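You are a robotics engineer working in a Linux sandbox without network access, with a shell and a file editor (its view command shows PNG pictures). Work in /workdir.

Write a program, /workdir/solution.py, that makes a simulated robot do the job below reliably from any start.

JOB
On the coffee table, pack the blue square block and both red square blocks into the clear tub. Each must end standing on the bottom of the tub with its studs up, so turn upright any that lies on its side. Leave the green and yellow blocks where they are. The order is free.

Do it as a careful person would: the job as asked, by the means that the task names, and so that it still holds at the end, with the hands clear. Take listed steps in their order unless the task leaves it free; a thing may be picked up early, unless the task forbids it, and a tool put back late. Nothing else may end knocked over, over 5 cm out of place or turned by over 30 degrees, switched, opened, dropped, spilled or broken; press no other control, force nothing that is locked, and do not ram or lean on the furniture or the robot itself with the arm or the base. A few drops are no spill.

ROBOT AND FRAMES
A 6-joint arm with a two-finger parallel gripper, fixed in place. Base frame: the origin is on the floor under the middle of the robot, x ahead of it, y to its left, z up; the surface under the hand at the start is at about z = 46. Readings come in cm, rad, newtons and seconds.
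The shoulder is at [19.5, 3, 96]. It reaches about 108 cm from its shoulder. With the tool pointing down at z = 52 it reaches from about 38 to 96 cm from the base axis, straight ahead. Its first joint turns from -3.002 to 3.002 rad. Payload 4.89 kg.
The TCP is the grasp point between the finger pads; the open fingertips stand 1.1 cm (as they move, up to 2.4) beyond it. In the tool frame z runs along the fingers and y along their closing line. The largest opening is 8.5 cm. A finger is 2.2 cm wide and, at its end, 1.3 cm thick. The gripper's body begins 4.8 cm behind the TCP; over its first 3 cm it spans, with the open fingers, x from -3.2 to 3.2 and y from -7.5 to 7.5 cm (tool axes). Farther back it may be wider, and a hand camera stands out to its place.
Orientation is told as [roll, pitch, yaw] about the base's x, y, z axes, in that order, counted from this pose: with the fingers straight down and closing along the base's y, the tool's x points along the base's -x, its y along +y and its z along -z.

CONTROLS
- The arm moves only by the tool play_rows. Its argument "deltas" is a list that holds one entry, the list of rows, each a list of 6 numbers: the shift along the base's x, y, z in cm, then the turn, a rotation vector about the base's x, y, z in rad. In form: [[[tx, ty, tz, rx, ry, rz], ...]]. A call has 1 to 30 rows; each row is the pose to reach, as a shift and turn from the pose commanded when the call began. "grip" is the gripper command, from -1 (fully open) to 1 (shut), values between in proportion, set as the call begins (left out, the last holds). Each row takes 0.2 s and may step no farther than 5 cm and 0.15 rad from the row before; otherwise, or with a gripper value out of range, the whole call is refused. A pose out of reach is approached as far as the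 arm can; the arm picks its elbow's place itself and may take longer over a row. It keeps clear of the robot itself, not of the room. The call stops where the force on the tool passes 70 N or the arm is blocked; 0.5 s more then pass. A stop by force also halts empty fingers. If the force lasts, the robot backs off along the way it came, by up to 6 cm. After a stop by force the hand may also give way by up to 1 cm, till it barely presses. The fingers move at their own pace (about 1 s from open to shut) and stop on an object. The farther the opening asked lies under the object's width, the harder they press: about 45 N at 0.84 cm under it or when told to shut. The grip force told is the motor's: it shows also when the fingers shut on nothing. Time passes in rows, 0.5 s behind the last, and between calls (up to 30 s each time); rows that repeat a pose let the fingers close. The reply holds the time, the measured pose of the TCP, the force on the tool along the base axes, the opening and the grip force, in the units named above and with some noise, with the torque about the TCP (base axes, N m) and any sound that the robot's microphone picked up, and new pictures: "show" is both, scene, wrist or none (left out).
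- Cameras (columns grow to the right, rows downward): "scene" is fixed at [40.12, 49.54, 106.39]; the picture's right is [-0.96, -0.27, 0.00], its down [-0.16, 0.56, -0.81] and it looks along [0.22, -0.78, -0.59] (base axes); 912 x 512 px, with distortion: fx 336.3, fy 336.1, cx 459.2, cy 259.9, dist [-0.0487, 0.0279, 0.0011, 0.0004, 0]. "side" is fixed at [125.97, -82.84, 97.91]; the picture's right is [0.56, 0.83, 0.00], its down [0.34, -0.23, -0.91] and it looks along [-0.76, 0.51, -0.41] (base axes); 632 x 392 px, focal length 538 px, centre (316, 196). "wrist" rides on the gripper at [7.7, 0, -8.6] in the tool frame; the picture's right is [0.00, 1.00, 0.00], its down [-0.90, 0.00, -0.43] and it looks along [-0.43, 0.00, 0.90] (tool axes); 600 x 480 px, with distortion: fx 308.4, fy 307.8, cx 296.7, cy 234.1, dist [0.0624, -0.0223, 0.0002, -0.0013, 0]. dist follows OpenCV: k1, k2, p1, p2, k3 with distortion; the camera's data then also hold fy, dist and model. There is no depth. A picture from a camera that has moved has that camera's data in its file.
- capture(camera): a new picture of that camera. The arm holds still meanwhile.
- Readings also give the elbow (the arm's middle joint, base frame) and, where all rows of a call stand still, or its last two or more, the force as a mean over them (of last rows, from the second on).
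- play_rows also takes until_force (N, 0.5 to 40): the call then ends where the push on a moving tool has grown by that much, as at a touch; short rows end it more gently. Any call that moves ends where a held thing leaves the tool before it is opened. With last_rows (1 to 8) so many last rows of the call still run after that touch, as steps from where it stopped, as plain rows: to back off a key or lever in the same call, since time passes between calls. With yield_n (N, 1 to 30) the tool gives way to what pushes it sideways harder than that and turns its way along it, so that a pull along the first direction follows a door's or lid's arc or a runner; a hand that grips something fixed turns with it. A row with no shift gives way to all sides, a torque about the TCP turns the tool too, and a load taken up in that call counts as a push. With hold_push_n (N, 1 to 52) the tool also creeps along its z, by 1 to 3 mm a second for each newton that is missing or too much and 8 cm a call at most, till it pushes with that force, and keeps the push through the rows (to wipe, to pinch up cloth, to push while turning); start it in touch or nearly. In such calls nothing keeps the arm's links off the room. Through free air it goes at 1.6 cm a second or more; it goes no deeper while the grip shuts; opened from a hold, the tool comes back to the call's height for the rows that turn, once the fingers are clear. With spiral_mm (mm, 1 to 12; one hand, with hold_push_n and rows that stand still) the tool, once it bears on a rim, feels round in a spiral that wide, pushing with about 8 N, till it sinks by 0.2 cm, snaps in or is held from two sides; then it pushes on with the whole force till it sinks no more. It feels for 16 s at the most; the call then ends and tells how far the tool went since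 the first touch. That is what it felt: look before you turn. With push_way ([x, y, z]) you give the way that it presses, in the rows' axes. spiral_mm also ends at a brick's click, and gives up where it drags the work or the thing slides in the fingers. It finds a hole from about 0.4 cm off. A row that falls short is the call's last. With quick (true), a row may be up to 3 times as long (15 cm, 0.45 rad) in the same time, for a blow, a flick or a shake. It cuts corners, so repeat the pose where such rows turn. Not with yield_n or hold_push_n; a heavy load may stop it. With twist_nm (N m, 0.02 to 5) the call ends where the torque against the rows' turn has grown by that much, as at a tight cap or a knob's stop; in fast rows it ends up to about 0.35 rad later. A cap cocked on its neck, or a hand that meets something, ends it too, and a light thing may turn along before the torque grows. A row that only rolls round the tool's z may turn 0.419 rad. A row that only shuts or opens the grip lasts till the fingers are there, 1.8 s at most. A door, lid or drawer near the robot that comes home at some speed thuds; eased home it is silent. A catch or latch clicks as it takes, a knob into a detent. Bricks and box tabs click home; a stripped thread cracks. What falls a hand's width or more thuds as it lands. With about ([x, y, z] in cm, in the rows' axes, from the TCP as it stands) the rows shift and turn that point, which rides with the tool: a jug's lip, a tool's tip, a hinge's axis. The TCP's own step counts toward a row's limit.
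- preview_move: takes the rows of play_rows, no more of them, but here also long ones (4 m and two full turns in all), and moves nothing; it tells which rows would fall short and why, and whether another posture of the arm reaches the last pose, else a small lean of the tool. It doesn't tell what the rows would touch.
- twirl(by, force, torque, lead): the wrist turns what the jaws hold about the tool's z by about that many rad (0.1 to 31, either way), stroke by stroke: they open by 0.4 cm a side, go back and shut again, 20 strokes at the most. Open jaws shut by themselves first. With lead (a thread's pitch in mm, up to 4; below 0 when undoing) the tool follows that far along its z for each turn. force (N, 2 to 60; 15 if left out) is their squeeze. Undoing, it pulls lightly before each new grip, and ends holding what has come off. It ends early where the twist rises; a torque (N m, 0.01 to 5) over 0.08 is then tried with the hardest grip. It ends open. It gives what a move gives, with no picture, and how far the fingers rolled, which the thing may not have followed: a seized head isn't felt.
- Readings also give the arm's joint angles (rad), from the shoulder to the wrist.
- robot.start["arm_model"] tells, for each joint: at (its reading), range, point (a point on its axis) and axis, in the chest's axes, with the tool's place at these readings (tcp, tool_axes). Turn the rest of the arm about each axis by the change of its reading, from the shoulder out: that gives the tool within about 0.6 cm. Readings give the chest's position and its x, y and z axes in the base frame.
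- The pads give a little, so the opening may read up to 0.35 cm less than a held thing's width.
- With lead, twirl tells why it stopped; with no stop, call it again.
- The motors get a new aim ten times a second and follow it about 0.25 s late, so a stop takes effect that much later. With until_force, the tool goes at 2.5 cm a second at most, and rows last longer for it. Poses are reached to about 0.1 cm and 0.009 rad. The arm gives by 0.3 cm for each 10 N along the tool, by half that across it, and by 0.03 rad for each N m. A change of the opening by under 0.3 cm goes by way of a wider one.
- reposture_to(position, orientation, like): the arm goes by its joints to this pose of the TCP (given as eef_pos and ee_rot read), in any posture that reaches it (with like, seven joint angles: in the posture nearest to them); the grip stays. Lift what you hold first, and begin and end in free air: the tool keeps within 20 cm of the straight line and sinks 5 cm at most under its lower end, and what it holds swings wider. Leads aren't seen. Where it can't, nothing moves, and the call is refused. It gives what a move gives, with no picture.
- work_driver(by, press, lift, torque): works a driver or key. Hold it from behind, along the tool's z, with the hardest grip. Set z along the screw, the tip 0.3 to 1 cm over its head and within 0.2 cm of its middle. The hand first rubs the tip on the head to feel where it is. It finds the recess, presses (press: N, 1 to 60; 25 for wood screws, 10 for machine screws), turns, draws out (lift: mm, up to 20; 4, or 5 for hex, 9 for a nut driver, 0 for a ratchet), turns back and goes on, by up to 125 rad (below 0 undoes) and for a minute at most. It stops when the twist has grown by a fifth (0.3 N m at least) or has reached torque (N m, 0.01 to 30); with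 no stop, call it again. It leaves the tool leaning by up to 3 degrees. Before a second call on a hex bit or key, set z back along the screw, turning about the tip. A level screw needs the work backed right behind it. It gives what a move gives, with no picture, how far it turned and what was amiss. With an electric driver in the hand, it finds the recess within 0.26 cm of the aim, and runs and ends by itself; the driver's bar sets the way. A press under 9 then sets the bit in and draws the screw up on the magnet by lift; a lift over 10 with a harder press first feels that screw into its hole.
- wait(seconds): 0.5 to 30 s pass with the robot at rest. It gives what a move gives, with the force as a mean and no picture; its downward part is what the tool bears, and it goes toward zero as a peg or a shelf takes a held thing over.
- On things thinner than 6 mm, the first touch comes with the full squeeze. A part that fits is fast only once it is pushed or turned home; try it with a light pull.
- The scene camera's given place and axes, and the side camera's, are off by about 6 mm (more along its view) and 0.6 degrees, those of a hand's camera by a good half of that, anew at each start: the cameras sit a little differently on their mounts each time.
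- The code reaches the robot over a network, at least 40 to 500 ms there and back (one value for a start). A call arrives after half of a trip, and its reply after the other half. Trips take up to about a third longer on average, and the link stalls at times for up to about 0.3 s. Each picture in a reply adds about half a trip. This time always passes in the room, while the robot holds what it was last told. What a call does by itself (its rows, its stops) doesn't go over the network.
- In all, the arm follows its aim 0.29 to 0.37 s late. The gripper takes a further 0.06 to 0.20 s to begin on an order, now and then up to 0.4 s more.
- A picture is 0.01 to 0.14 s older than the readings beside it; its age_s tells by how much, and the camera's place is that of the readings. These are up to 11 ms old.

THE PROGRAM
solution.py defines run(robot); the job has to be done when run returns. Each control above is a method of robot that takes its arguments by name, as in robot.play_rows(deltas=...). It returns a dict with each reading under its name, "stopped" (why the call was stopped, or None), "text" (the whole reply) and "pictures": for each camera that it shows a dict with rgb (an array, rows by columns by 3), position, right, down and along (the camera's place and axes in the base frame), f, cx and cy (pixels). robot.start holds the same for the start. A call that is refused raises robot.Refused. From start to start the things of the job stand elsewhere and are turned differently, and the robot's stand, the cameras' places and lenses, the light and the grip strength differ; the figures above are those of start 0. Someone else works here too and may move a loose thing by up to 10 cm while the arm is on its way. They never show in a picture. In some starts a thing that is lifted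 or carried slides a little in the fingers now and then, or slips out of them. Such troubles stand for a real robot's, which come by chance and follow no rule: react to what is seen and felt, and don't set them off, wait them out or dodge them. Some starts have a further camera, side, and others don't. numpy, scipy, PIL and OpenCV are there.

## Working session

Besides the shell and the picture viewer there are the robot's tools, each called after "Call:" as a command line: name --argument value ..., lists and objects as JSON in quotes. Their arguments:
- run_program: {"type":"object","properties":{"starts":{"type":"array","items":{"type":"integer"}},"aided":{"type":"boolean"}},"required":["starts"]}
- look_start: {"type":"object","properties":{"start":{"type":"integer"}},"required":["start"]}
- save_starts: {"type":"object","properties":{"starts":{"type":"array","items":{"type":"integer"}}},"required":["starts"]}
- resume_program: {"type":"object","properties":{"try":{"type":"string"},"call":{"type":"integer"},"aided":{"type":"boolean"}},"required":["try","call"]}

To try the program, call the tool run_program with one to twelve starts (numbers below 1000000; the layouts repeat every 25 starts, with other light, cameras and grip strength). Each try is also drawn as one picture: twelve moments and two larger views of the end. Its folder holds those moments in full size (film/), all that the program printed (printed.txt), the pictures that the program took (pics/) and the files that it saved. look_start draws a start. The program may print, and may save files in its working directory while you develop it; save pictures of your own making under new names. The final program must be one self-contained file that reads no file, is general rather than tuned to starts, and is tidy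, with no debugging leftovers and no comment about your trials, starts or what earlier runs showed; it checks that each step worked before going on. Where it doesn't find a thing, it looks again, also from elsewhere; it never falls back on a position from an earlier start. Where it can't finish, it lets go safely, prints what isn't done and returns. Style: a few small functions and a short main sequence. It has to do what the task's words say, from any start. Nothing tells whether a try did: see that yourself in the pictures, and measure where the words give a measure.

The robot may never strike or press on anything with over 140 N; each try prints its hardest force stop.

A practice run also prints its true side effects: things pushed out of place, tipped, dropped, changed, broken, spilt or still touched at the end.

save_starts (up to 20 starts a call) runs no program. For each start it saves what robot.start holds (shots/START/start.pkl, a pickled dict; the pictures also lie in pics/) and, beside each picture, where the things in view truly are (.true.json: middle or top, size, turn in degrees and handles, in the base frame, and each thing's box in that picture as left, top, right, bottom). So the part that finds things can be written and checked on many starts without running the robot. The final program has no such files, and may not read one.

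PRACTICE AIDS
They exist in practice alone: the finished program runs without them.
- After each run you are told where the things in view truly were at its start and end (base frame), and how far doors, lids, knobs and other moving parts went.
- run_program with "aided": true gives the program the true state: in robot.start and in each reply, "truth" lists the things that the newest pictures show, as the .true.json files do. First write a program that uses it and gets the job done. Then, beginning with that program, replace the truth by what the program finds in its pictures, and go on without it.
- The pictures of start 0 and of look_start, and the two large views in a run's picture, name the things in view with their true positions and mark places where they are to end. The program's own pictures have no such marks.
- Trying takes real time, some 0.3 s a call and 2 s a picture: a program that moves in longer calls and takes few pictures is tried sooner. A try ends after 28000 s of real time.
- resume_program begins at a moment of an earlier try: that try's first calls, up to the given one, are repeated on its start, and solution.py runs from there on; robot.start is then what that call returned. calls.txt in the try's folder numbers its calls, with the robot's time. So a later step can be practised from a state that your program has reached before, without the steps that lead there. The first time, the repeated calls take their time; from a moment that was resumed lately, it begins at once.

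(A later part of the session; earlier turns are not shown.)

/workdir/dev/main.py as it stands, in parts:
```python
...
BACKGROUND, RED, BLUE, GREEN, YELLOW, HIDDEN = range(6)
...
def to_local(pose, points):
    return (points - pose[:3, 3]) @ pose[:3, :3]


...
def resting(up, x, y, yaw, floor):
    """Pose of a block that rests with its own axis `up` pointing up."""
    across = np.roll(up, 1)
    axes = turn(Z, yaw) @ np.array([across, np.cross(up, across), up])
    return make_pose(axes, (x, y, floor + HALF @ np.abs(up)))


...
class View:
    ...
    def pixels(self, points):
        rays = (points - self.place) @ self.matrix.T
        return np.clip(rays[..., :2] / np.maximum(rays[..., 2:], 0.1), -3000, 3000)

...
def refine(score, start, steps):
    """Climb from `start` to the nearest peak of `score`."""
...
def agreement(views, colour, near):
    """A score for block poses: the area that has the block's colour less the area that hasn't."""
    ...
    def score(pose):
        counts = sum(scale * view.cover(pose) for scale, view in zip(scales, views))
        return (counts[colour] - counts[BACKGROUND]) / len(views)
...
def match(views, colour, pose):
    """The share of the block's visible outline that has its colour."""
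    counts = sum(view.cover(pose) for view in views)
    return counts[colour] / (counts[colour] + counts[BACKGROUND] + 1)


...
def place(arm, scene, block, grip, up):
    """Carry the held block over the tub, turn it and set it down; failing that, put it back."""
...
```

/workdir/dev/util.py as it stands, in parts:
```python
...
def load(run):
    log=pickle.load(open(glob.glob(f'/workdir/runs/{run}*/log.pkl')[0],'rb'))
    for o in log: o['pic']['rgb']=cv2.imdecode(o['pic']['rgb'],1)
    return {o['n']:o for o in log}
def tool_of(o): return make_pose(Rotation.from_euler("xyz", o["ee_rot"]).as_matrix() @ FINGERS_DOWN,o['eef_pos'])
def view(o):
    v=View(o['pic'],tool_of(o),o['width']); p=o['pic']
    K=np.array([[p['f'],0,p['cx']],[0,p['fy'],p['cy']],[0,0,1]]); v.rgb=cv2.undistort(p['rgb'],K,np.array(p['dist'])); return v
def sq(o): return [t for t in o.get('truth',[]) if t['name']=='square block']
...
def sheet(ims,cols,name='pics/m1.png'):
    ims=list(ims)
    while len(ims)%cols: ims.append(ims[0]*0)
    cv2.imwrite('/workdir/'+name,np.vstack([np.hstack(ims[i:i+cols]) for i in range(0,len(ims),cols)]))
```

Call:
run_program --starts '[1,4,5,8,9,11]' --aided true

```text
start 1: the program ran to its end; ended at 381 s after 137 calls; force stops 0; side effects: none; picture: runs/004_start1/film.png
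truly, at the start (base frame, cm): square block middle [74.1, -13.0, 49.3], turned -152.0 degrees; tub top [42.6, -47.7, 46.4], turned -138.0 degrees; square block middle [86.4, -32.0, 49.3], turned 159.0 degrees; square block middle [58.6, 4.2, 48.9], turned 7.0 degrees; one-stud block middle [58.7, -26.9, 47.6], turned -160.0 degrees; two-stud block middle [64.5, -26.9, 48.9], turned -154.0 degrees; square block middle [63.8, -12.0, 48.9], turned -149.0 degrees; one-stud block middle [72.2, -29.6, 52.9], turned 177.0 degrees; two-stud block middle [70.6, -29.5, 48.9], turned 177.0 degrees; table tub middle [42.6, -47.7, 53.1], turned -138.0 degrees
truly, at the end (base frame, cm): square block middle [36.1, -53.3, 49.3], turned 133.0 degrees; tub top [42.6, -47.7, 46.4], turned -138.0 degrees; square block middle [25.9, -42.2, 49.3], turned 42.0 degrees; square block middle [52.6, -58.1, 49.3], turned -48.0 degrees; table tub middle [42.6, -47.7, 53.1], turned -138.0 degrees
truly, parts that move: white magazine cover turns from 0 (shut) to 178 (open) degrees: -0 at the start, -0 to -0 on the way, -0 at the end; grey notebook cover turns from 0 (shut) to 178 (open) degrees: -0 at the start, -0 to -0 on the way, -0 at the end
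m -0.5 [(1.4, 0, 5.2), (1.1, 0, 5.2), (0.9, 1, 5.4), (0.8, 1, 5.4), (0.8, 1, 5.2), (0.8, 1, 5.7), (0.7, 1, 5.2), (0.7, 1, 5.4)]
      [54] fit error [-0.05  0.07  0.  ] 1.6 tilt 90
   last look 0.894
   width 6.59 [-0.6, 0.7, 2.4] 23.4
   tub [ 42.15 -47.87] 43.3 84 133 57
      [62] true slide [ 0.03  0.03 -0.06] tilt 90 expected 90
   held [ 0.61  0.57 -0.24 -0.05] 0.992 6.57
   goal [ 25.8 -42.2  49.3] [0. 0. 1.] 1.8
      [64] true slide [ 0.08  0.05 -0.05] tilt 1 expected 0
   held [ 0.68  0.54 -0.36 -0.1 ] 0.989 6.57
      [65] stopped: stopped in row 15: the force on the tool changed by as much  6.57 [26.54, -42.95, 48.92] [0.1, 0.9, 0.3]
   touch True -0.06 [0.1, 0.9, 0.3]
   placed 0.966
   tub [ 42.49 -47.49] 43.4 648 1474 596
   fit blue [ 43.94 -35.41  49.7 ] [ 0.7  -0.71  0.  ] 0.901 [(1, 56.0), (0, 54.5), (2, 54.3), (1, 54.2), (1, 54.2), (1, 54.2)]
   fit red [ 25.9  -42.29  49.3 ] [0. 0. 1.] 0.925 [(0, 63.0), (1, 54.4), (1, 54.1), (1, 53.4), (1, 53.3), (2, 53.2)]
   fit red [ 52.67 -57.88  49.3 ] [0. 0. 1.] 0.928 [(0, 62.5), (1, 52.7), (1, 52.1), (2, 52.0), (1, 51.5), (1, 51.0)]
   tub [ 42.61 -47.24] 43.5 502 1096 489
   fit blue [ 44.1  -35.33  49.7 ] [ 0.7  -0.71  0.  ] 0.909 [(1, 56.3), (0, 55.7), (1, 54.8), (2, 54.8), (1, 54.7), (1, 54.7)]
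   grip 1.56 room 1.98 up [0. 0. 1.] lean 45 axial 0.0 cam 0.71 [(1.6, 0, 2.0), (1.5, 0, 2.0), (1.5, 0, 2.1), (1.5, 0, 2.1), (0.9, 1, 2.4), (0.8, 1, 2.3), (0.8, 1, 2.4), (0.7, 1, 2.1)]
      [78] fit error [ 0.    0.07 -0.  ] 1.6 tilt 90
   last look 0.955
   width 6.63 [0.0, 0.1, -0.1] 23.8
   tub [ 42.66 -46.5 ] 43.4 108 186 76
      [85] true slide [-0.12  0.02 -0.08] tilt 90 expected 90
   held [ 0.43  0.51 -0.78 -0.18] 0.997 6.63
   goal [ 36.  -53.2  49.3] [0. 0. 1.] 2.5
      [87] true slide [-0.09 -0.05 -0.11] tilt 1 expected 0
   held [ 0.42  0.41 -0.65 -0.15] 0.932 6.63
      [88] stopped: stopped in row 15: the force on the tool changed by as much  6.63 [36.81, -52.61, 49.31] [1.1, 0.0, 0.3]
   touch True -0.06 [1.1, 0.0, 0.3]
   placed 0.905
   tub [ 42.55 -47.52] 43.5 655 1473 605
   fit blue [ 36.12 -53.24  49.3 ] [0. 0. 1.] 0.919 [(0, 56.5), (1, 47.1), (1, 47.0), (1, 46.9), (2, 46.7), (1, 46.0)]
   fit red [ 25.91 -42.29  49.3 ] [0. 0. 1.] 0.924 [(0, 63.3), (1, 54.6), (1, 54.5), (1, 53.5), (1, 53.4), (2, 53.2)]
   fit red [ 52.73 -57.96  49.3 ] [0. 0. 1.] 0.93 [(0, 63.0), (1, 52.9), (2, 52.5), (1, 52.5), (1, 51.7), (1, 51.5)]
All three blocks stand in the tub, studs up.
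real 525 cpu 33

start 4: the program ran to its end; ended at 605 s after 233 calls; force stops 0; side effects: none; picture: runs/004_start4/film.png
truly, at the start (base frame, cm): square block middle [81.2, -13.0, 49.3], turned -152.0 degrees; tub top [46.6, -48.0, 46.4], turned 41.0 degrees; square block middle [93.4, -32.0, 49.3], turned 159.0 degrees; square block middle [74.9, 1.2, 48.9], turned 93.0 degrees; square block middle [70.9, -12.0, 48.9], turned -149.0 degrees; two-stud block middle [71.6, -26.9, 48.9], turned -154.0 degrees; one-stud block middle [65.8, -26.9, 47.6], turned -160.0 degrees; one-stud block middle [79.3, -29.6, 52.9], turned 177.0 degrees; two-stud block middle [77.7, -29.5, 48.9], turned 177.0 degrees
truly, at the end (base frame, cm): square block middle [39.8, -53.8, 49.3], turned 131.0 degrees; tub top [46.6, -48.0, 46.4], turned 41.0 degrees; square block middle [43.6, -30.6, 49.3], turned -49.0 degrees; square block middle [56.4, -59.1, 49.3], turned 41.0 degrees; table tub middle [46.6, -48.0, 53.1], turned 41.0 degrees
truly, parts that move: grey notebook cover turns from 0 (shut) to 178 (open) degrees: -0 at the start, -0 to -0 on the way, -0 at the end
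.7 ] [-0.74 -0.67  0.  ] 0.872 [(1, 49.1), (1, 49.1), (1, 44.4), (1, 44.3), (2, 44.2), (0, 40.3)]
   grip 0.69 room 4.51 up [1. 0. 0.] lean 30 axial 0.0 cam 0.5 [(0.7, 1, 4.5), (0.6, 1, 4.2), (0.6, 1, 4.2), (0.6, 1, 2.6), (0.5, 1, 1.6), (0.5, 1, 1.5), (0.4, 1, 4.5), (0.3, 1, 3.9)]
      [127] fit error [ 0.1   0.05 -0.  ] 1.1 tilt 90
   last look 0.949
   width 6.62 [-0.1, -0.2, 0.8] 22.7
   tub [ 46.53 -48.25] 40.7 106 179 73
      [134] true slide [0.06 0.03 0.16] tilt 90 expected 90
   held [ 0.28  0.03 -0.06  0.  ] 0.981 6.62
   goal [ 46.6 -47.8  49.7] [-0.45 -0.89  0.  ] 4.5
      [136] true slide [-0.04  0.02  0.18] tilt 90 expected 90
   held [ 0.18  0.06 -0.03 -0.04] 0.978 6.62
      [137] stopped: stopped in row 14: the force on the tool changed by as much  6.62 [47.23, -46.42, 50.83] [-0.1, -0.2, 1.2]
   touch True 0.16 [-0.1, -0.2, 1.2]
   placed 0.957
   tub [ 46.67 -48.03] 40.9 596 1122 575
   fit blue [ 46.6  -47.88  49.7 ] [-0.47 -0.88  0.  ] 0.935 [(1, 56.6), (1, 56.6), (1, 51.9), (2, 51.7), (0, 49.1), (1, 48.8)]
   fit red [ 56.37 -59.11  49.3 ] [0. 0. 1.] 0.987 [(0, 77.3), (1, 66.5), (1, 66.5), (2, 66.1), (1, 65.9), (1, 64.4)]
   fit red [ 43.75 -30.64  49.3 ] [0. 0. 1.] 0.986 [(0, 66.3), (1, 57.2), (1, 57.0), (2, 56.1), (1, 55.9), (1, 55.3)]
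   grip 1.55 room 2.65 up [0. 0. 1.] lean 45 axial 0.0 cam 0.71 [(1.5, 0, 2.6), (1.5, 0, 3.0), (1.5, 0, 3.3), (1.1, 0, 3.3), (1.1, 0, 3.0), (1.1, 0, 2.6), (0.9, 1, 4.2), (0.8, 1, 4.2)]
      [146] fit error [ 0.1  -0.08 -0.  ] 0.2 tilt 90
   last look 1.0
   width 6.55 [0.9, 0.8, 0.6] 22.8
   tub [ 46.79 -47.65] 40.6 120 179 110
      [153] true slide [0.11 0.04 0.09] tilt 90 expected 90
   held [ 0.38  0.15 -0.14 -0.04] 0.998 6.55
   goal [ 39.7 -53.7  49.3] [0. 0. 1.] 2.5
      [155] true slide [ 0.44 -0.05  0.57] tilt 3 expected 0
   held [ 0.66  0.13 -0.13 -0.16] 0.99 6.55
      [156] stopped: stopped in row 11: the force on the tool changed by as much  6.55 [40.51, -53.1, 50.29] [0.6, -0.9, 0.3]
   touch True 0.92 [0.6, -0.9, 0.3]
   placed 0.95
   tub [ 46.7  -48.07] 41.1 739 1484 719
   fit blue [ 39.83 -53.74  49.3 ] [0. 0. 1.] 0.966 [(0, 63.8), (1, 53.8), (1, 53.7), (1, 53.2), (2, 52.9), (1, 52.6)]
   fit red [ 43.75 -30.68  49.3 ] [0. 0. 1.] 0.981 [(0, 73.3), (1, 62.7), (1, 62.6), (1, 62.3), (1, 62.2), (2, 62.1)]
   fit red [ 56.43 -59.12  49.3 ] [0. 0. 1.] 0.986 [(0, 71.0), (1, 59.9), (1, 59.8), (2, 59.8), (1, 59.7), (1, 58.9)]
All three blocks stand in the tub, studs up.
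real 810 cpu 56

start 5: the program ran to its end; ended at 271 s after 102 calls; force stops 0; side effects: none; picture: runs/004_start5/film.png
truly, at the start (base frame, cm): square block middle [70.6, -9.5, 49.3], turned -152.0 degrees; tub top [39.0, -44.1, 46.4], turned -138.0 degrees; square block middle [82.8, -28.4, 49.3], turned 159.0 degrees; square block middle [42.3, -1.1, 48.9], turned -74.0 degrees; square block middle [60.2, -8.4, 48.9], turned -149.0 degrees; two-stud block middle [61.0, -23.4, 48.9], turned -154.0 degrees; one-stud block middle [55.2, -23.4, 47.6], turned -160.0 degrees; one-stud block middle [68.7, -26.1, 52.9], turned 177.0 degrees; two-stud block middle [67.1, -26.0, 48.9], turned 177.0 degrees
truly, at the end (base frame, cm): square block middle [28.6, -32.8, 49.3], turned 42.0 degrees; tub top [39.0, -44.1, 46.4], turned -138.0 degrees; square block middle [32.0, -50.1, 49.3], turned 132.0 degrees; square block middle [48.9, -55.2, 49.3], turned -138.0 degrees; table tub middle [39.0, -44.1, 53.1], turned -138.0 degrees
truly, parts that move: white magazine cover turns from 0 (shut) to 178 (open) degrees: -0 at the start, -0 to -0 on the way, -0 at the end; grey notebook cover turns from 0 (shut) to 178 (open) degrees: -0 at the start, -0 to -0 on the way, -0 at the end
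.03] 0.993 6.56
      [24] stopped: stopped in row 15: the force on the tool changed by as much  6.56 [48.8, -55.1, 48.92] [0.8, 0.2, 0.6]
   touch True -0.05 [0.8, 0.2, 0.6]
   placed 0.969
   tub [62.4  -6.63] 44.4 137 1021 106
   fit blue [70.64 -9.39 49.3 ] [ 0.51 -0.86  0.  ] 0.956 [(1, 58.3), (1, 58.3), (0, 56.7), (2, 55.3), (1, 55.1), (1, 53.1)]
   grip 1.27 room 1.55 up [0. 0. 1.] lean 52 axial 0.0 cam 0.79 [(1.3, 0, 1.6), (1.1, 0, 1.4), (0.9, 0, 1.2), (0.6, 0, 1.4), (0.6, 0, 0.9), (0.6, 1, 3.7), (0.5, 1, 3.7), (0.5, 1, 3.7)]
      [34] fit error [0.04 0.11 0.  ] 2.7 tilt 90
   last look 1.0
   width 6.68 [-0.6, 0.9, 0.8] 23.9
   tub [ 39.09 -43.23] 42.7 106 148 52
      [41] true slide [-0.04  0.   -0.01] tilt 90 expected 90
   held [ 0.39  0.1  -0.4  -0.13] 0.991 6.68
   goal [ 28.6 -32.9  49.3] [0. 0. 1.] 4.2
      [43] true slide [-0.12  0.   -0.08] tilt 3 expected 0
   held [ 0.33 -0.1  -0.39 -0.16] 0.994 6.68
      [44] stopped: stopped in row 15: the force on the tool changed by as much  6.68 [29.19, -33.6, 49.54] [0.4, -0.1, 0.0]
   touch True 0.01 [0.4, -0.1, 0.0]
   placed 0.944
   tub [ 86.23 -31.28] 46.7 111 975 101
   fit red [ 82.82 -28.41  49.3 ] [-0.38 -0.92  0.  ] 0.94 [(1, 59.6), (1, 59.6), (0, 58.7), (1, 57.8), (1, 57.7), (2, 57.1)]
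   grip 1.53 room 4.22 up [0. 0. 1.] lean 45 axial 0.0 cam 0.71 [(1.5, 0, 4.2), (1.5, 0, 4.8), (1.4, 0, 4.8), (1.1, 0, 4.8), (1.1, 0, 4.8), (1.1, 0, 3.4), (1.1, 0, 1.4), (0.9, 1, 5.0)]
      [53] fit error [ 0.02 -0.01  0.  ] -1.5 tilt 90
   last look 0.999
   width 6.6 [-0.5, 0.3, 0.7] 23.5
   tub [ 39.56 -43.71] 42.8 120 180 45
      [61] true slide [-0.06 -0.    0.01] tilt 90 expected 90
   held [ 0.44 -0.08 -0.18 -0.09] 0.996 6.6
   goal [ 32.1 -50.   49.3] [0. 0. 1.] 2.5
      [63] true slide [-0.03  0.02 -0.01] tilt 1 expected 0
   held [ 0.4   0.02 -0.43 -0.16] 0.996 6.6
      [64] stopped: stopped in row 14: the force on the tool changed by as much  6.55 [32.74, -49.39, 49.44] [0.1, -0.2, -0.2]
   touch True 0.07 [0.1, -0.2, -0.2]
   placed 0.96
   tub [ 38.95 -44.03] 43.4 643 1474 619
   fit blue [ 28.52 -32.64  49.3 ] [0. 0. 1.] 0.948 [(0, 65.8), (1, 54.4), (1, 54.3), (1, 54.2), (1, 53.5), (2, 53.4)]
   fit red [ 32.   -50.09  49.3 ] [0. 0. 1.] 0.946 [(0, 60.9), (1, 50.6), (1, 50.5), (1, 49.2), (2, 49.2), (1, 49.1)]
   fit red [ 49.07 -55.08  49.3 ] [0. 0. 1.] 0.95 [(0, 65.7), (1, 55.0), (1, 55.0), (1, 54.9), (2, 54.2), (1, 54.0)]
All three blocks stand in the tub, studs up.
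real 423 cpu 26

start 8: the program ran to its end; ended at 358 s after 127 calls; force stops 0; side effects: none; picture: runs/004_start8/film.png
truly, at the start (base frame, cm): square block middle [86.0, -31.7, 49.3], turned 118.0 degrees; tub top [56.6, 8.5, 46.4], turned -49.0 degrees; square block middle [67.0, -43.9, 49.3], turned 69.0 degrees; square block middle [93.8, -11.4, 48.9], turned 154.0 degrees; one-stud block middle [69.3, -29.8, 52.9], turned 87.0 degrees; table tub middle [56.6, 8.5, 53.1], turned -49.0 degrees; two-stud block middle [69.4, -28.2, 48.9], turned 87.0 degrees; square block middle [42.8, -47.2, 48.9], turned 129.0 degrees; two-stud block middle [72.0, -22.1, 48.9], turned 116.0 degrees; one-stud block middle [72.1, -16.3, 47.6], turned 110.0 degrees
truly, at the end (base frame, cm): square block middle [45.2, -1.5, 49.3], turned 130.0 degrees; tub top [56.6, 8.5, 46.4], turned -49.0 degrees; square block middle [50.8, 15.2, 49.3], turned -140.0 degrees; square block middle [68.1, 18.1, 49.3], turned 130.0 degrees; table tub middle [56.6, 8.5, 53.1], turned -49.0 degrees
truly, parts that move: grey notebook cover turns from 0 (shut) to 178 (open) degrees: -0 at the start, -0 to -0 on the way, -0 at the end
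0
   held [-0.42  0.05  0.47  0.04] 0.991 6.56
      [43] stopped: stopped in row 10: the force on the tool changed by as much  6.56 [46.02, -0.82, 50.68] [0.8, 0.1, 1.0]
   touch True 1.15 [0.8, 0.1, 1.0]
   placed 0.9
   tub [ 76.91 -40.87] 1.0 83 981 39
   fit red [ 66.92 -43.95  49.3 ] [-0.94  0.34  0.  ] 0.961 [(1, 60.5), (1, 60.5), (1, 56.6), (1, 56.6), (2, 55.7), (0, 49.4)]
   grip 1.48 room 2.23 up [0. 0. 1.] lean 45 axial 0.0 cam 0.71 [(1.5, 0, 2.2), (1.4, 0, 2.7), (1.4, 0, 1.8), (1.4, 0, 3.3), (1.2, 0, 3.3), (1.1, 0, 1.8), (1.1, 0, 2.2), (1.0, 0, 1.8)]
      [52] fit error [-0.08 -0.05  0.  ] 1.4 tilt 90
   last look 0.986
   width 6.6 [-0.2, 1.3, 1.4] 28.0
      [59] stopped: stopped in row 10: the held thing left the tool; the commanded pose is now the measured one 0.02 [66.91, -43.93, 69.22] [-0.7, 0.0, 0.9]
Looking again: a move ended early (stopped in row 10: the held thing left the tool; the commanded pose is now the measured one)
   tub [ 75.61 -40.99] 178.3 91 1004 45
   fit red [ 56.64 -46.36  49.3 ] [0.76 0.65 0.  ] 0.963 [(1, 68.7), (1, 68.7), (1, 62.8), (2, 61.2), (1, 60.5), (0, 54.0)]
   tub [ 23.19 -62.03] 107.9 139 714 59
   fit red [ 56.42 -46.45  49.3 ] [0.77 0.64 0.  ] 0.964 [(1, 64.2), (1, 64.0), (1, 60.2), (2, 58.6), (1, 57.3), (0, 51.3)]
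   grip 1.52 room 4.51 up [0. 0. 1.] lean 45 axial 0.0 cam 0.71 [(1.5, 0, 4.5), (1.5, 0, 2.7), (1.5, 0, 5.0), (1.4, 0, 5.4), (1.1, 0, 4.9), (1.1, 0, 3.6), (1.1, 0, 2.5), (1.0, 0, 1.8)]
      [69] fit error [-0.08  0.05  0.  ] -1.3 tilt 90
   last look 0.994
   width 6.52 [-1.0, 0.4, 2.6] 29.2
   tub [56.61  8.52] 130.2 126 185 120
      [77] true slide [-0.25  0.04 -0.12] tilt 90 expected 90
   held [ 0.05  0.35 -0.94 -0.05] 0.994 6.52
   goal [50.8 15.2 49.3] [0. 0. 1.] 2.5
      [79] true slide [-0.29  0.04 -0.19] tilt 0 expected 0
   held [-0.26  0.22 -0.03  0.03] 0.993 6.52
      [80] stopped: stopped in row 13: the force on the tool changed by as much  6.52 [51.45, 14.42, 49.74] [0.1, -0.2, -0.5]
   touch True 0.37 [0.1, -0.2, -0.5]
   placed 0.891
   tub [56.49  8.45] 130.3 774 1453 745
   fit blue [45.22 -1.27 49.3 ] [0. 0. 1.] 0.967 [(0, 67.2), (2, 60.8), (1, 60.1), (1, 59.7), (1, 59.3), (1, 58.9)]
   fit red [50.82 15.15 49.3 ] [0. 0. 1.] 0.968 [(0, 61.4), (2, 56.2), (1, 55.5), (1, 55.3), (1, 54.1), (1, 53.8)]
   fit red [67.94 17.86 49.3 ] [0. 0. 1.] 0.967 [(0, 67.5), (2, 61.2), (1, 61.0), (1, 60.3), (1, 59.3), (1, 58.9)]
All three blocks stand in the tub, studs up.
real 512 cpu 29

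start 9: the program ran to its end; ended at 275 s after 103 calls; force stops 0; side effects: none; picture: runs/004_start9/film.png
truly, at the start (base frame, cm): square block middle [74.1, -13.0, 49.3], turned -152.0 degrees; tub top [45.0, -52.5, 46.4], turned 48.0 degrees; square block middle [86.4, -32.0, 49.3], turned 159.0 degrees; square block middle [50.3, -14.4, 48.9], turned 8.0 degrees; table tub middle [45.0, -52.5, 53.1], turned 48.0 degrees; one-stud block middle [58.7, -26.9, 47.6], turned -160.0 degrees; two-stud block middle [64.5, -26.9, 48.9], turned -154.0 degrees; one-stud block middle [72.2, -29.6, 52.9], turned 177.0 degrees; two-stud block middle [70.6, -29.5, 48.9], turned 177.0 degrees
truly, at the end (base frame, cm): square block middle [33.8, -42.6, 49.3], turned 48.0 degrees; tub top [45.0, -52.5, 46.4], turned 48.0 degrees; square block middle [33.5, -54.2, 49.3], turned 71.0 degrees; square block middle [56.2, -62.7, 49.3], turned -42.0 degrees; table tub middle [45.0, -52.5, 53.1], turned 48.0 degrees; one-stud block middle [72.2, -29.6, 52.9], turned 177.0 degrees; square block middle [89.7, -56.1, 48.9], turned -141.0 degrees
truly, parts that move: white magazine cover turns from 0 (shut) to 178 (open) degrees: -0 at the start, -0 to -0 on the way, -0 at the end; grey notebook cover turns from 0 (shut) to 178 (open) degrees: -0 at the start, -0 to -0 on the way, -0 at the end

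      [24] stopped: stopped in row 15: the force on the tool changed by as much  6.54 [56.08, -62.58, 48.79] [-0.4, 0.1, 0.1]
   touch True -0.18 [-0.4, 0.1, 0.1]
   placed 0.971
   tub [ 76.43 -11.04] 175.8 111 930 84
   fit blue [ 74.05 -13.09  49.3 ] [ 0.47 -0.88  0.  ] 0.996 [(1, 63.4), (1, 63.2), (2, 58.9), (1, 58.4), (1, 58.4), (0, 53.8)]
   grip 0.96 room 1.25 up [0. 0. 1.] lean 52 axial 0.0 cam 0.79 [(1.0, 0, 1.2), (0.9, 0, 1.1), (0.7, 0, 1.0), (0.7, 0, 1.0), (0.6, 1, 3.5), (0.5, 1, 3.5), (0.5, 1, 4.1), (0.5, 1, 2.1)]
      [34] fit error [-0.05 -0.09  0.  ] -0.0 tilt 90
   last look 0.973
   width 6.54 [-0.1, -0.1, 0.2] 41.6
   tub [ 44.97 -52.34] 47.9 107 147 105
      [41] true slide [ 0.07 -0.02 -0.05] tilt 90 expected 90
   held [ 0.18  0.02 -0.56  0.09] 0.991 6.54
   goal [ 33.8 -42.4  49.3] [0. 0. 1.] 4.2
      [43] true slide [ 0.02  0.   -0.09] tilt 0 expected 0
   held [ 0.21  0.09 -0.42  0.09] 0.992 6.54
      [44] stopped: stopped in row 15: the force on the tool changed by as much  6.54 [34.41, -43.14, 49.54] [-0.5, 0.4, 0.2]
   touch True 0.01 [-0.5, 0.4, 0.2]
   placed 0.982
   tub [100.66 -33.32] 12.1 89 866 69
   fit red [ 86.24 -31.96  49.3 ] [-0.35 -0.94  0.  ] 0.989 [(1, 64.0), (1, 63.9), (2, 59.9), (1, 59.7), (1, 59.5), (0, 53.6)]
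   grip 1.13 room 4.49 up [0. 0. 1.] lean 30 axial -0.0 cam -0.5 [(1.5, 0, 4.5), (1.4, 0, 4.5), (1.1, 0, 4.5), (1.1, 0, 4.5), (0.9, 1, 4.9), (0.8, 1, 4.9), (0.8, 1, 4.6), (0.8, 1, 5.3)]
      [53] fit error [-0.16  0.04  0.  ] 0.3 tilt 90
   last look 0.928
   width 6.58 [0.3, 0.3, 0.1] 42.0
   tub [ 45.11 -52.53] 48.1 77 149 76
      [60] true slide [-0.1  -0.    0.01] tilt 90 expected 90
   held [ 0.13  0.05 -0.67 -0.1 ] 0.994 6.58
   goal [ 33.4 -54.2  49.3] [0. 0. 1.] 1.6
      [62] true slide [-0.06 -0.05  0.02] tilt 0 expected 0
   held [ 0.02 -0.05 -0.58 -0.07] 0.995 6.58
      [63] stopped: stopped in row 15: the force on the tool changed by as much  6.58 [34.48, -54.5, 49.08] [-0.2, 0.1, 1.0]
   touch True 0.1 [-0.2, 0.1, 1.0]
   placed 0.968
   tub [ 44.84 -52.44] 48.0 697 1442 690
   fit blue [ 33.67 -42.64  49.3 ] [0. 0. 1.] 0.993 [(0, 72.0), (2, 64.2), (1, 63.5), (1, 63.5), (1, 63.5), (1, 62.8)]
   fit red [ 33.37 -54.24  49.3 ] [0. 0. 1.] 0.994 [(0, 67.9), (2, 61.6), (1, 60.5), (1, 60.1), (1, 59.6), (1, 58.6)]
   fit red [ 56.23 -62.68  49.3 ] [0. 0. 1.] 0.999 [(0, 73.3), (2, 66.4), (1, 65.5), (1, 65.4), (1, 64.5), (1, 64.0)]
All three blocks stand in the tub, studs up.
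real 439 cpu 28

start 11: the program ran to its end; ended at 390 s after 149 calls; force stops 0; side effects: none; picture: runs/004_start11/film.png
truly, at the start (base frame, cm): square block middle [74.1, -13.0, 49.3], turned -152.0 degrees; tub top [42.6, -47.7, 46.4], turned -138.0 degrees; square block middle [86.4, -32.0, 49.3], turned 159.0 degrees; square block middle [87.4, -18.2, 48.9], turned 141.0 degrees; square block middle [63.8, -12.0, 48.9], turned -149.0 degrees; two-stud block middle [64.5, -26.9, 48.9], turned -154.0 degrees; one-stud block middle [58.7, -26.9, 47.6], turned -160.0 degrees; one-stud block middle [72.2, -29.6, 52.9], turned 177.0 degrees; two-stud block middle [70.6, -29.5, 48.9], turned 177.0 degrees
truly, at the end (base frame, cm): square block middle [30.6, -48.2, 49.3], turned 110.0 degrees; tub top [42.6, -47.7, 46.4], turned -138.0 degrees; square block middle [38.8, -30.5, 49.3], turned -48.0 degrees; square block middle [52.3, -58.8, 49.3], turned 137.0 degrees; table tub middle [42.6, -47.7, 53.1], turned -138.0 degrees; one-stud block middle [72.2, -29.6, 52.9], turned 177.0 degrees; two-stud block middle [70.6, -29.5, 48.9], turned 177.0 degrees; two-stud block middle [64.5, -26.9, 48.9], turned -154.0 degrees; one-stud block middle [58.7, -26.9, 47.6], turned -160.0 degrees
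truly, parts that move: white magazine cover turns from 0 (shut) to 178 (open) degrees: -0 at the start, -0 to -0 on the way, -0 at the end; grey notebook cover turns from 0 (shut) to 178 (open) degrees: -0 at the start, -0 to -0 on the way, -0 at the end
  fit red [ 85.83 -39.35  49.3 ] [-0.5  -0.86  0.  ] 0.919 [(1, 54.1), (1, 54.0), (1, 54.0), (1, 54.0), (2, 53.6), (0, 51.3)]
   grip 0.86 room 6.38 up [1. 0. 0.] lean 0 axial 0.0 cam 0.0 [(0.9, 1, 6.4), (0.9, 1, 6.4), (0.8, 1, 6.1), (0.6, 1, 4.4), (0.6, 1, 6.4), (0.4, 1, 3.8), (-0.9, 1, 0.8)]
      [65] fit error [0.03 0.05 0.  ] -6.1 tilt 90
   last look 0.937
   width 6.8 [0.7, 0.9, 0.1] 32.1
   tub [ 38.83 -50.48] 42.3 57 160 41
      [72] true slide [-0.05  0.06  0.09] tilt 90 expected 90
   held [ 0.38 -0.39 -0.52 -0.  ] 0.995 6.8
   goal [ 42.2 -47.8  49.7] [0.94 0.34 0.  ] 4.3
      [75] true slide [-0.17  0.1   0.09] tilt 90 expected 90
   held [ 0.14 -0.23 -0.47 -0.02] 0.997 6.8
      [76] stopped: stopped in row 15: the force on the tool changed by as much  6.8 [41.48, -48.07, 50.39] [-0.1, -0.3, 0.6]
   touch True 0.11 [-0.1, -0.3, 0.6]
   placed 0.953
   tub [ 42.53 -47.54] 42.5 433 1128 406
   fit blue [ 30.65 -48.15  49.3 ] [0. 0. 1.] 0.921 [(0, 63.0), (2, 57.3), (1, 57.2), (1, 57.2), (1, 56.9), (1, 56.8)]
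   fit red [ 42.36 -47.53  49.7 ] [0.95 0.3  0.  ] 0.925 [(1, 58.9), (1, 58.8), (2, 57.4), (1, 57.3), (1, 55.6), (0, 54.1)]
   fit red [ 52.3  -58.82  49.3 ] [0. 0. 1.] 0.932 [(0, 67.8), (1, 61.8), (1, 61.8), (2, 61.0), (1, 60.2), (1, 60.0)]
   grip 1.53 room 2.61 up [0. 0. 1.] lean 45 axial 0.0 cam 0.71 [(1.5, 0, 2.6), (1.5, 0, 3.0), (1.4, 0, 3.5), (1.1, 0, 3.5), (1.1, 0, 3.0), (1.1, 0, 2.6), (0.9, 1, 4.5), (0.8, 1, 4.5)]
      [85] fit error [-0.04  0.17 -0.  ] -7.4 tilt 90
   last look 0.9
   width 6.79 [-1.0, 0.3, 3.9] 32.0
   tub [ 42.35 -47.99] 42.6 111 178 106
      [93] true slide [-0.07  0.08 -0.  ] tilt 90 expected 90
   held [ 0.26 -0.34 -1.85 -0.47] 0.969 6.79
   goal [ 38.8 -30.6  49.3] [0. 0. 1.] 2.0
      [95] true slide [-0.06  0.03 -0.  ] tilt 5 expected 0
   held [ 0.37 -0.21 -0.63  0.05] 0.981 6.79
      [96] stopped: stopped in row 14: the force on the tool changed by as much  6.77 [38.08, -31.17, 49.56] [-0.6, 0.8, -1.1]
   touch True 0.19 [-0.6, 0.8, -1.1]
   placed 0.974
   tub [ 42.58 -47.58] 42.7 577 1459 540
   fit blue [ 30.65 -48.11  49.3 ] [0. 0. 1.] 0.9 [(0, 55.3), (2, 50.5), (1, 50.4), (1, 50.3), (1, 49.8), (1, 49.8)]
   fit red [ 38.85 -30.4   49.3 ] [0. 0. 1.] 0.91 [(0, 62.4), (1, 58.6), (1, 58.5), (1, 58.5), (2, 57.9), (1, 57.8)]
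   fit red [ 52.29 -58.69  49.3 ] [0. 0. 1.] 0.923 [(0, 61.8), (1, 56.3), (1, 56.1), (2, 55.5), (1, 54.9), (1, 54.7)]
All three blocks stand in the tub, studs up.
real 548 cpu 34
```

```bash
cd /workdir; for s in 1 4 8 11; do echo "== $s"; grep -E "Looking|left the|sound|thud|true slide|fit error|preview|last look|   grip" runs/004_start$s/printed.txt | sed 's/\[(.*//' | cut -c1-150 | awk '/true slide/{ if ($0 !~ /0\.[3-9]|[1-9]\.[0-9]/) next} /last look (0\.9|1\.0)/{next} {print}'; done
```

```text
== 1
   grip 1.79 room 5.07 up [0. 0. 1.] lean 0 axial 0.0 cam 0.0 
      [13] fit error [-0.02  0.11  0.  ] 1.7 tilt 0
   grip 1.78 room 3.63 up [0. 0. 1.] lean 0 axial 0.0 cam 0.0 
      [34] fit error [-0.06  0.25 -0.4 ] -4.3 tilt 90
   grip 1.13 room 5.2 up [0. 0. 1.] lean 30 axial -0.0 cam -0.5 
      [54] fit error [-0.05  0.07  0.  ] 1.6 tilt 90
   last look 0.894
   grip 1.56 room 1.98 up [0. 0. 1.] lean 45 axial 0.0 cam 0.71 
      [78] fit error [ 0.    0.07 -0.  ] 1.6 tilt 90
== 4
   grip 1.79 room 2.15 up [0. 0. 1.] lean 0 axial 0.0 cam 0.0 
      [13] fit error [0.03 0.01 0.  ] -0.2 tilt 0
      [21] true slide [ 0.1  -0.    0.79] tilt 1 expected 0
      [23] true slide [0.06 0.05 0.83] tilt 0 expected 0
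   grip 0.58 room 3.82 up [1. 0. 0.] lean 0 axial -1.0 cam 0.0 
      [34] fit error [ 0.03 -0.05  0.  ] -1.9 tilt 90
   last look 0.0
Looking again: the block is no longer where it was
   grip 0.58 room 1.71 up [1. 0. 0.] lean 30 axial 0.0 cam 0.5 
      [47] fit error [ 0.05 -0.08  0.  ] -2.5 tilt 90
   grip 1.55 room 2.63 up [0. 0. 1.] lean 45 axial 0.0 cam 0.71 
      [66] fit error [ 0.03 -0.05 -0.  ] -0.1 tilt 90
      [73] true slide [-2.15  0.06  3.36] tilt 151 expected 90
      [75] true slide [-2.16 -0.03  3.43] tilt 61 expected 0
   grip 0.24 room 1.68 up [1. 0. 0.] lean 15 axial -1.0 cam -0.26 
      [85] fit error [0.17 0.01 0.  ] -0.5 tilt 90
      [92] true slide [0.27 0.03 0.66] tilt 91 expected 90
      [94] true slide [0.46 0.04 1.4 ] tilt 91 expected 90
   grip 1.56 room 2.18 up [0. 0. 1.] lean 45 axial 0.0 cam 0.71 
      [104] fit error [ 0.07 -0.07 -0.  ] 0.1 tilt 90
      [113] true slide [ 0.75 -0.01  0.65] tilt 1 expected 0
   grip 0.69 room 4.51 up [1. 0. 0.] lean 30 axial 0.0 cam 0.5 
      [127] fit error [ 0.1   0.05 -0.  ] 1.1 tilt 90
   grip 1.55 room 2.65 up [0. 0. 1.] lean 45 axial 0.0 cam 0.71 
      [146] fit error [ 0.1  -0.08 -0.  ] 0.2 tilt 90
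      [155] true slide [ 0.44 -0.05  0.57] tilt 3 expected 0
== 8
   grip 1.76 room 1.94 up [0. 0. 1.] lean 0 axial 0.0 cam 0.0 
      [13] fit error [-0.05 -0.03  0.  ] -0.2 tilt 0
      [21] true slide [-0.12  0.    0.35] tilt 0 expected 0
   grip 1.09 room 1.42 up [0. 0. 1.] lean 52 axial 0.0 cam 0.79 
      [33] fit error [-0.14 -0.05  0.  ] -1.3 tilt 90
      [40] true slide [-0.31 -0.03  0.23] tilt 98 expected 90
      [42] true slide [-0.09 -0.02  0.7 ] tilt 13 expected 0
   grip 1.48 room 2.23 up [0. 0. 1.] lean 45 axial 0.0 cam 0.71 
      [52] fit error [-0.08 -0.05  0.  ] 1.4 tilt 90
      [59] stopped: stopped in row 10: the held thing left the tool; the commanded pose is now the measured one 0.02 [66.91, -43.93, 69.22] [-0.7, 0.0
Looking again: a move ended early (stopped in row 10: the held thing left the tool; the commanded pose is now the measured one)
   grip 1.52 room 4.51 up [0. 0. 1.] lean 45 axial 0.0 cam 0.71 
      [69] fit error [-0.08  0.05  0.  ] -1.3 tilt 90
== 11
   grip 1.79 room 3.21 up [0. 0. 1.] lean 0 axial 0.0 cam 0.0 
      [13] fit error [-0.06  0.08  0.  ] -6.2 tilt 0
   grip 1.52 room 1.89 up [0. 0. 1.] lean 52 axial 0.0 cam 0.79 
      [33] fit error [0.08 0.11 0.  ] 3.3 tilt 90
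   grip 1.53 room 4.14 up [0. 0. 1.] lean 45 axial 0.0 cam 0.71 
      [52] fit error [0.01 0.13 0.  ] -4.5 tilt 90
   last look 0.0
Looking again: the block is no longer where it was
   grip 0.86 room 6.38 up [1. 0. 0.] lean 0 axial 0.0 cam 0.0 
      [65] fit error [0.03 0.05 0.  ] -6.1 tilt 90
   grip 1.53 room 2.61 up [0. 0. 1.] lean 45 axial 0.0 cam 0.71 
      [85] fit error [-0.04  0.17 -0.  ] -7.4 tilt 90
```

```bash
cd /workdir; sed -n '/\[13\]/,/\[54\]/p' runs/004_start1/printed.txt | grep -v "stopped\|tub \[" | cut -c1-130 | sed -n '8,30p'; cd dev; cat > t4.py <<'EOF'
from util import *
L=load('004_start4'); M=load('004_start8'); K=load('004_start1')
print([(n,[ (t['centre'],t['tilt']) for t in sq(K[n])][:3]) for n in K if 28<n<50][::3])
sheet([cv2.resize(o['pic']['rgb'][...,::-1],None,fx=.7,fy=.7) for o in (L[73],L[75],L[94],M[40],M[42],L[155],K[36],[K[n] for n in K if n>36][0])],4)
EOF
python3 t4.py
```

```text
   held [ 0.65  0.55 -0.49  0.09] 0.986 6.6
   touch True 0.0 [-0.4, 0.2, 0.7]
   placed 0.896
   fit blue [ 74.04 -12.75  48.9 ] [0. 0. 1.] 0.932 [(0, 54.8), (1, 54.6), (1, 54.5), (2, 53.0), (1, 52.5), (1, 51.8)]
   grip 1.78 room 3.63 up [0. 0. 1.] lean 0 axial 0.0 cam 0.0 [(1.8, 0, 3.6), (1.7, 0, 3.6), (1.7, 0, 4.8), (1.7, 0, 2.3), (1.6, 0
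      [34] fit error [-0.06  0.25 -0.4 ] -4.3 tilt 90
   last look 0.946
   width 6.63 [0.0, -0.9, 3.1] 21.4
      [42] true slide [-0.09 -0.03 -0.1 ] tilt 92 expected 0
   held [ 0.18  0.5  -1.16  0.13] 0.975 6.52
   goal [ 44.1 -35.5  49.3] [0. 0. 1.] 4.9
      [44] true slide [-0.02 -0.08 -0.08] tilt 93 expected 0
   held [-0.03  0.54 -0.89  0.24] 0.969 6.39
   touch True 0.4 [-0.6, -0.1, 1.3]
   placed 0.869
   fit red [ 86.35 -31.93  49.3 ] [-0.33 -0.94  0.  ] 0.925 [(1, 55.6), (1, 55.6), (0, 55.5), (2, 53.7), (1, 52.8), (1, 51.9)]
   grip 1.13 room 5.2 up [0. 0. 1.] lean 30 axial -0.0 cam -0.5 [(1.4, 0, 5.2), (1.1, 0, 5.2), (0.9, 1, 5.4), (0.8, 1, 5.4), (0.8,
      [54] fit error [-0.05  0.07  0.  ] 1.6 tilt 90
[(30, [([74.1, -13.0, 49.3], 90), ([86.4, -32.0, 49.3], 90), ([52.3, -58.8, 49.3], 0)]), (33, [([74.1, -13.0, 49.3], 90), ([86.4, -32.0, 49.3], 90), ([52.3, -58.8, 49.3], 0)]), (42, [([30.8, -48.2, 52.4], 4), ([86.4, -32.0, 49.3], 90), ([52.3, -58.8, 49.3], 0)])]Traceback (most recent call last):
  File "/workdir/dev/t4.py", line 4, in <module>
    sheet([cv2.resize(o['pic']['rgb'][...,::-1],None,fx=.7,fy=.7) for o in (L[73],L[75],L[94],M[40],M[42],L[155],K[36],[K[n] for n in K if n>36][0])],4)
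                                                                                                                 ~^^^^
KeyError: 36
```

View /workdir/pics/m1.png

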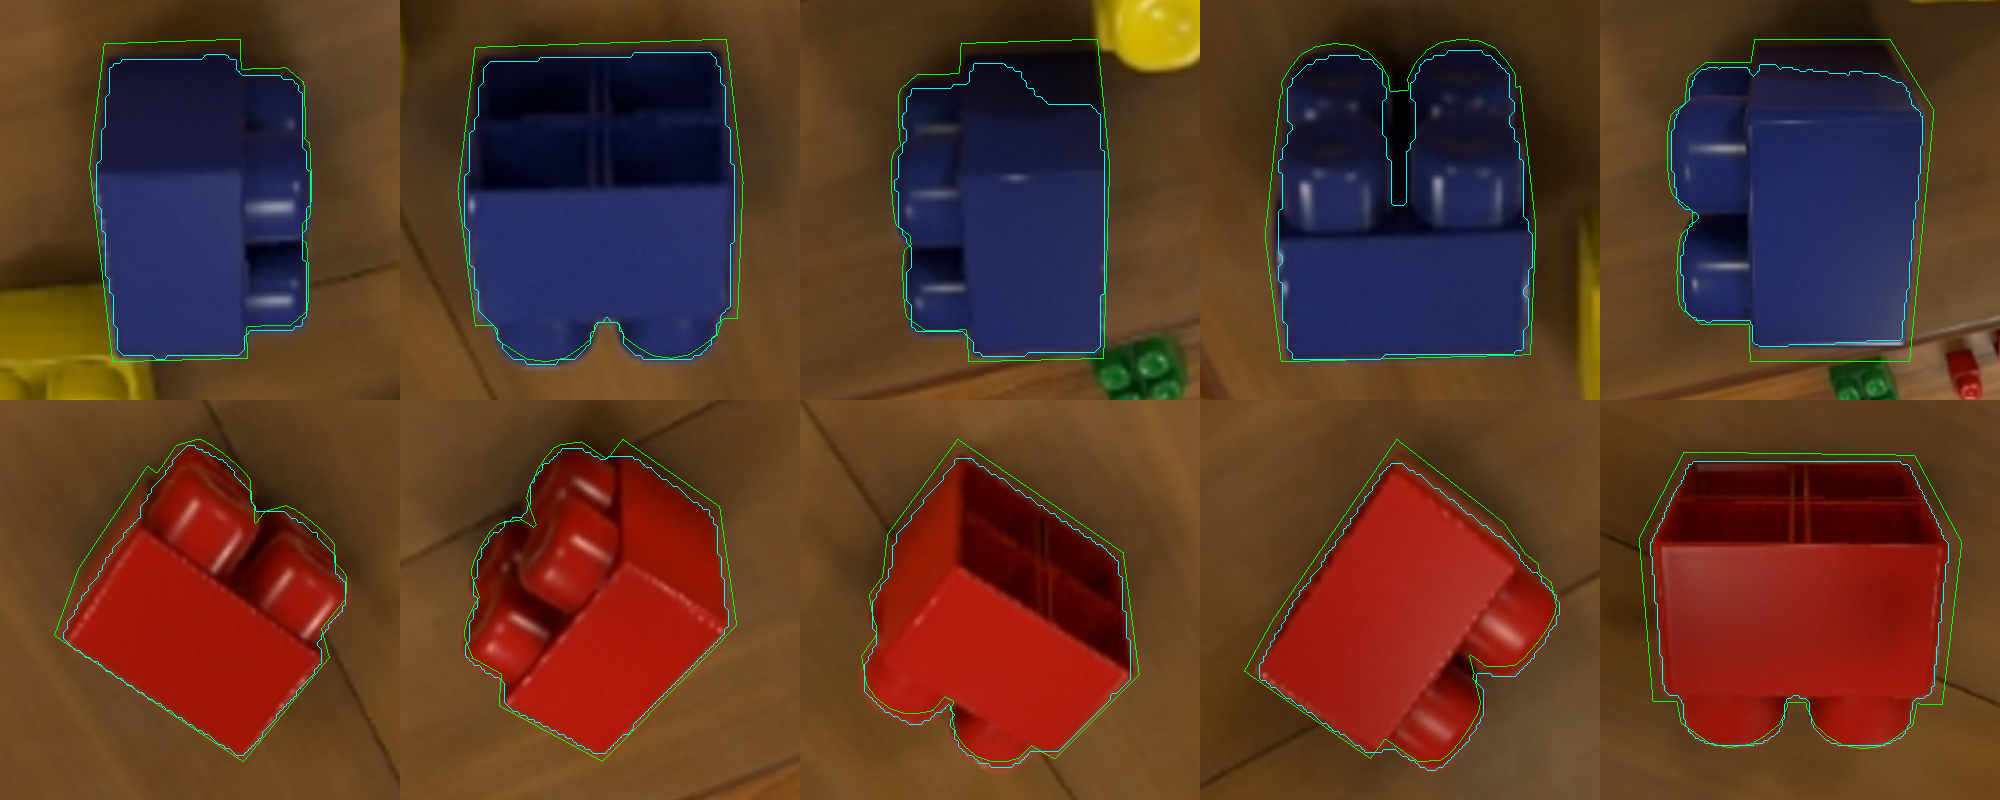

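```bash
cd /workdir/dev; sed -i "s#glob.glob(f'/workdir/runs/{run}\*/log.pkl')#(glob.glob(f'/workdir/runs/{run}/log.pkl')+glob.glob(f'/workdir/runs/{run}*/log.pkl'))#" util.py; cat > t4.py <<'EOF'
from util import *
L=load('004_start4'); M=load('004_start8'); K=load('004_start1')
sheet([cv2.resize(o['pic']['rgb'][...,::-1],None,fx=.7,fy=.7) for o in (L[73],L[75],L[94],M[40],M[42],L[155],K[42],K[44])],4)
for r in ('003','004_start1','004_start4','004_start5','004_start8','004_start9','004_start11'):
    L=load(r); ns=sorted(L)[7:11]
    V=[view(L[n]) for n in ns]; T=[tool_of(L[n]) for n in ns]
    c=V[0].place; t=min((t for t in sq(L[ns[0]]) if t['tilt']==0),key=lambda t:sum(np.linalg.norm(v.pixels(np.array(t['centre']))-(297,160)) for v in V))
    pose=resting(Z,*t['centre'][:2],np.radians(t['yaw']),46)
    P0=[v.place.copy() for v in V]; score=agreement(V,RED,pose[:3,3])
    def sc(p):
        for v,p0,tt in zip(V,P0,T): v.place=p0+tt[:3,:3]@p
        return score(pose)
    a=match(V,RED,pose); p,val=refine(sc,[0,0,0],[.3]*3); sc(p)
    print(r,ns,p.round(2),round(a,3),round(match(V,RED,pose),3), to_local(T[0],P0[0]).round(2))
EOF
python3 t4.py
```

```text
003 [9, 10, 11, 13] [ 0.2   0.   -0.24] 0.486 0.498 [ 7.74 -0.04 -8.61]
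004_start1 [10, 11, 12, 13] [-0.53 -0.35  0.37] 0.931 0.982 [ 7.63 -0.03 -8.55]
004_start4 [10, 11, 12, 13] [-0.2  -0.12  0.4 ] 0.981 0.982 [ 7.73 -0.07 -8.6 ]
004_start5 [10, 11, 12, 13] [-0.38  0.15  0.29] 0.947 0.987 [ 7.7  -0.09 -8.57]
004_start8 [10, 11, 12, 13] [ 0.23 -0.01 -0.17] 0.931 0.959 [ 7.67  0.06 -8.56]
004_start9 [10, 11, 12, 13] [-0.16 -0.02  1.04] 0.997 0.983 [ 7.79  0.06 -8.57]
004_start11 [10, 11, 12, 13] [-0.05  0.45  0.04] 0.922 0.985 [ 7.64 -0.07 -8.55]
```

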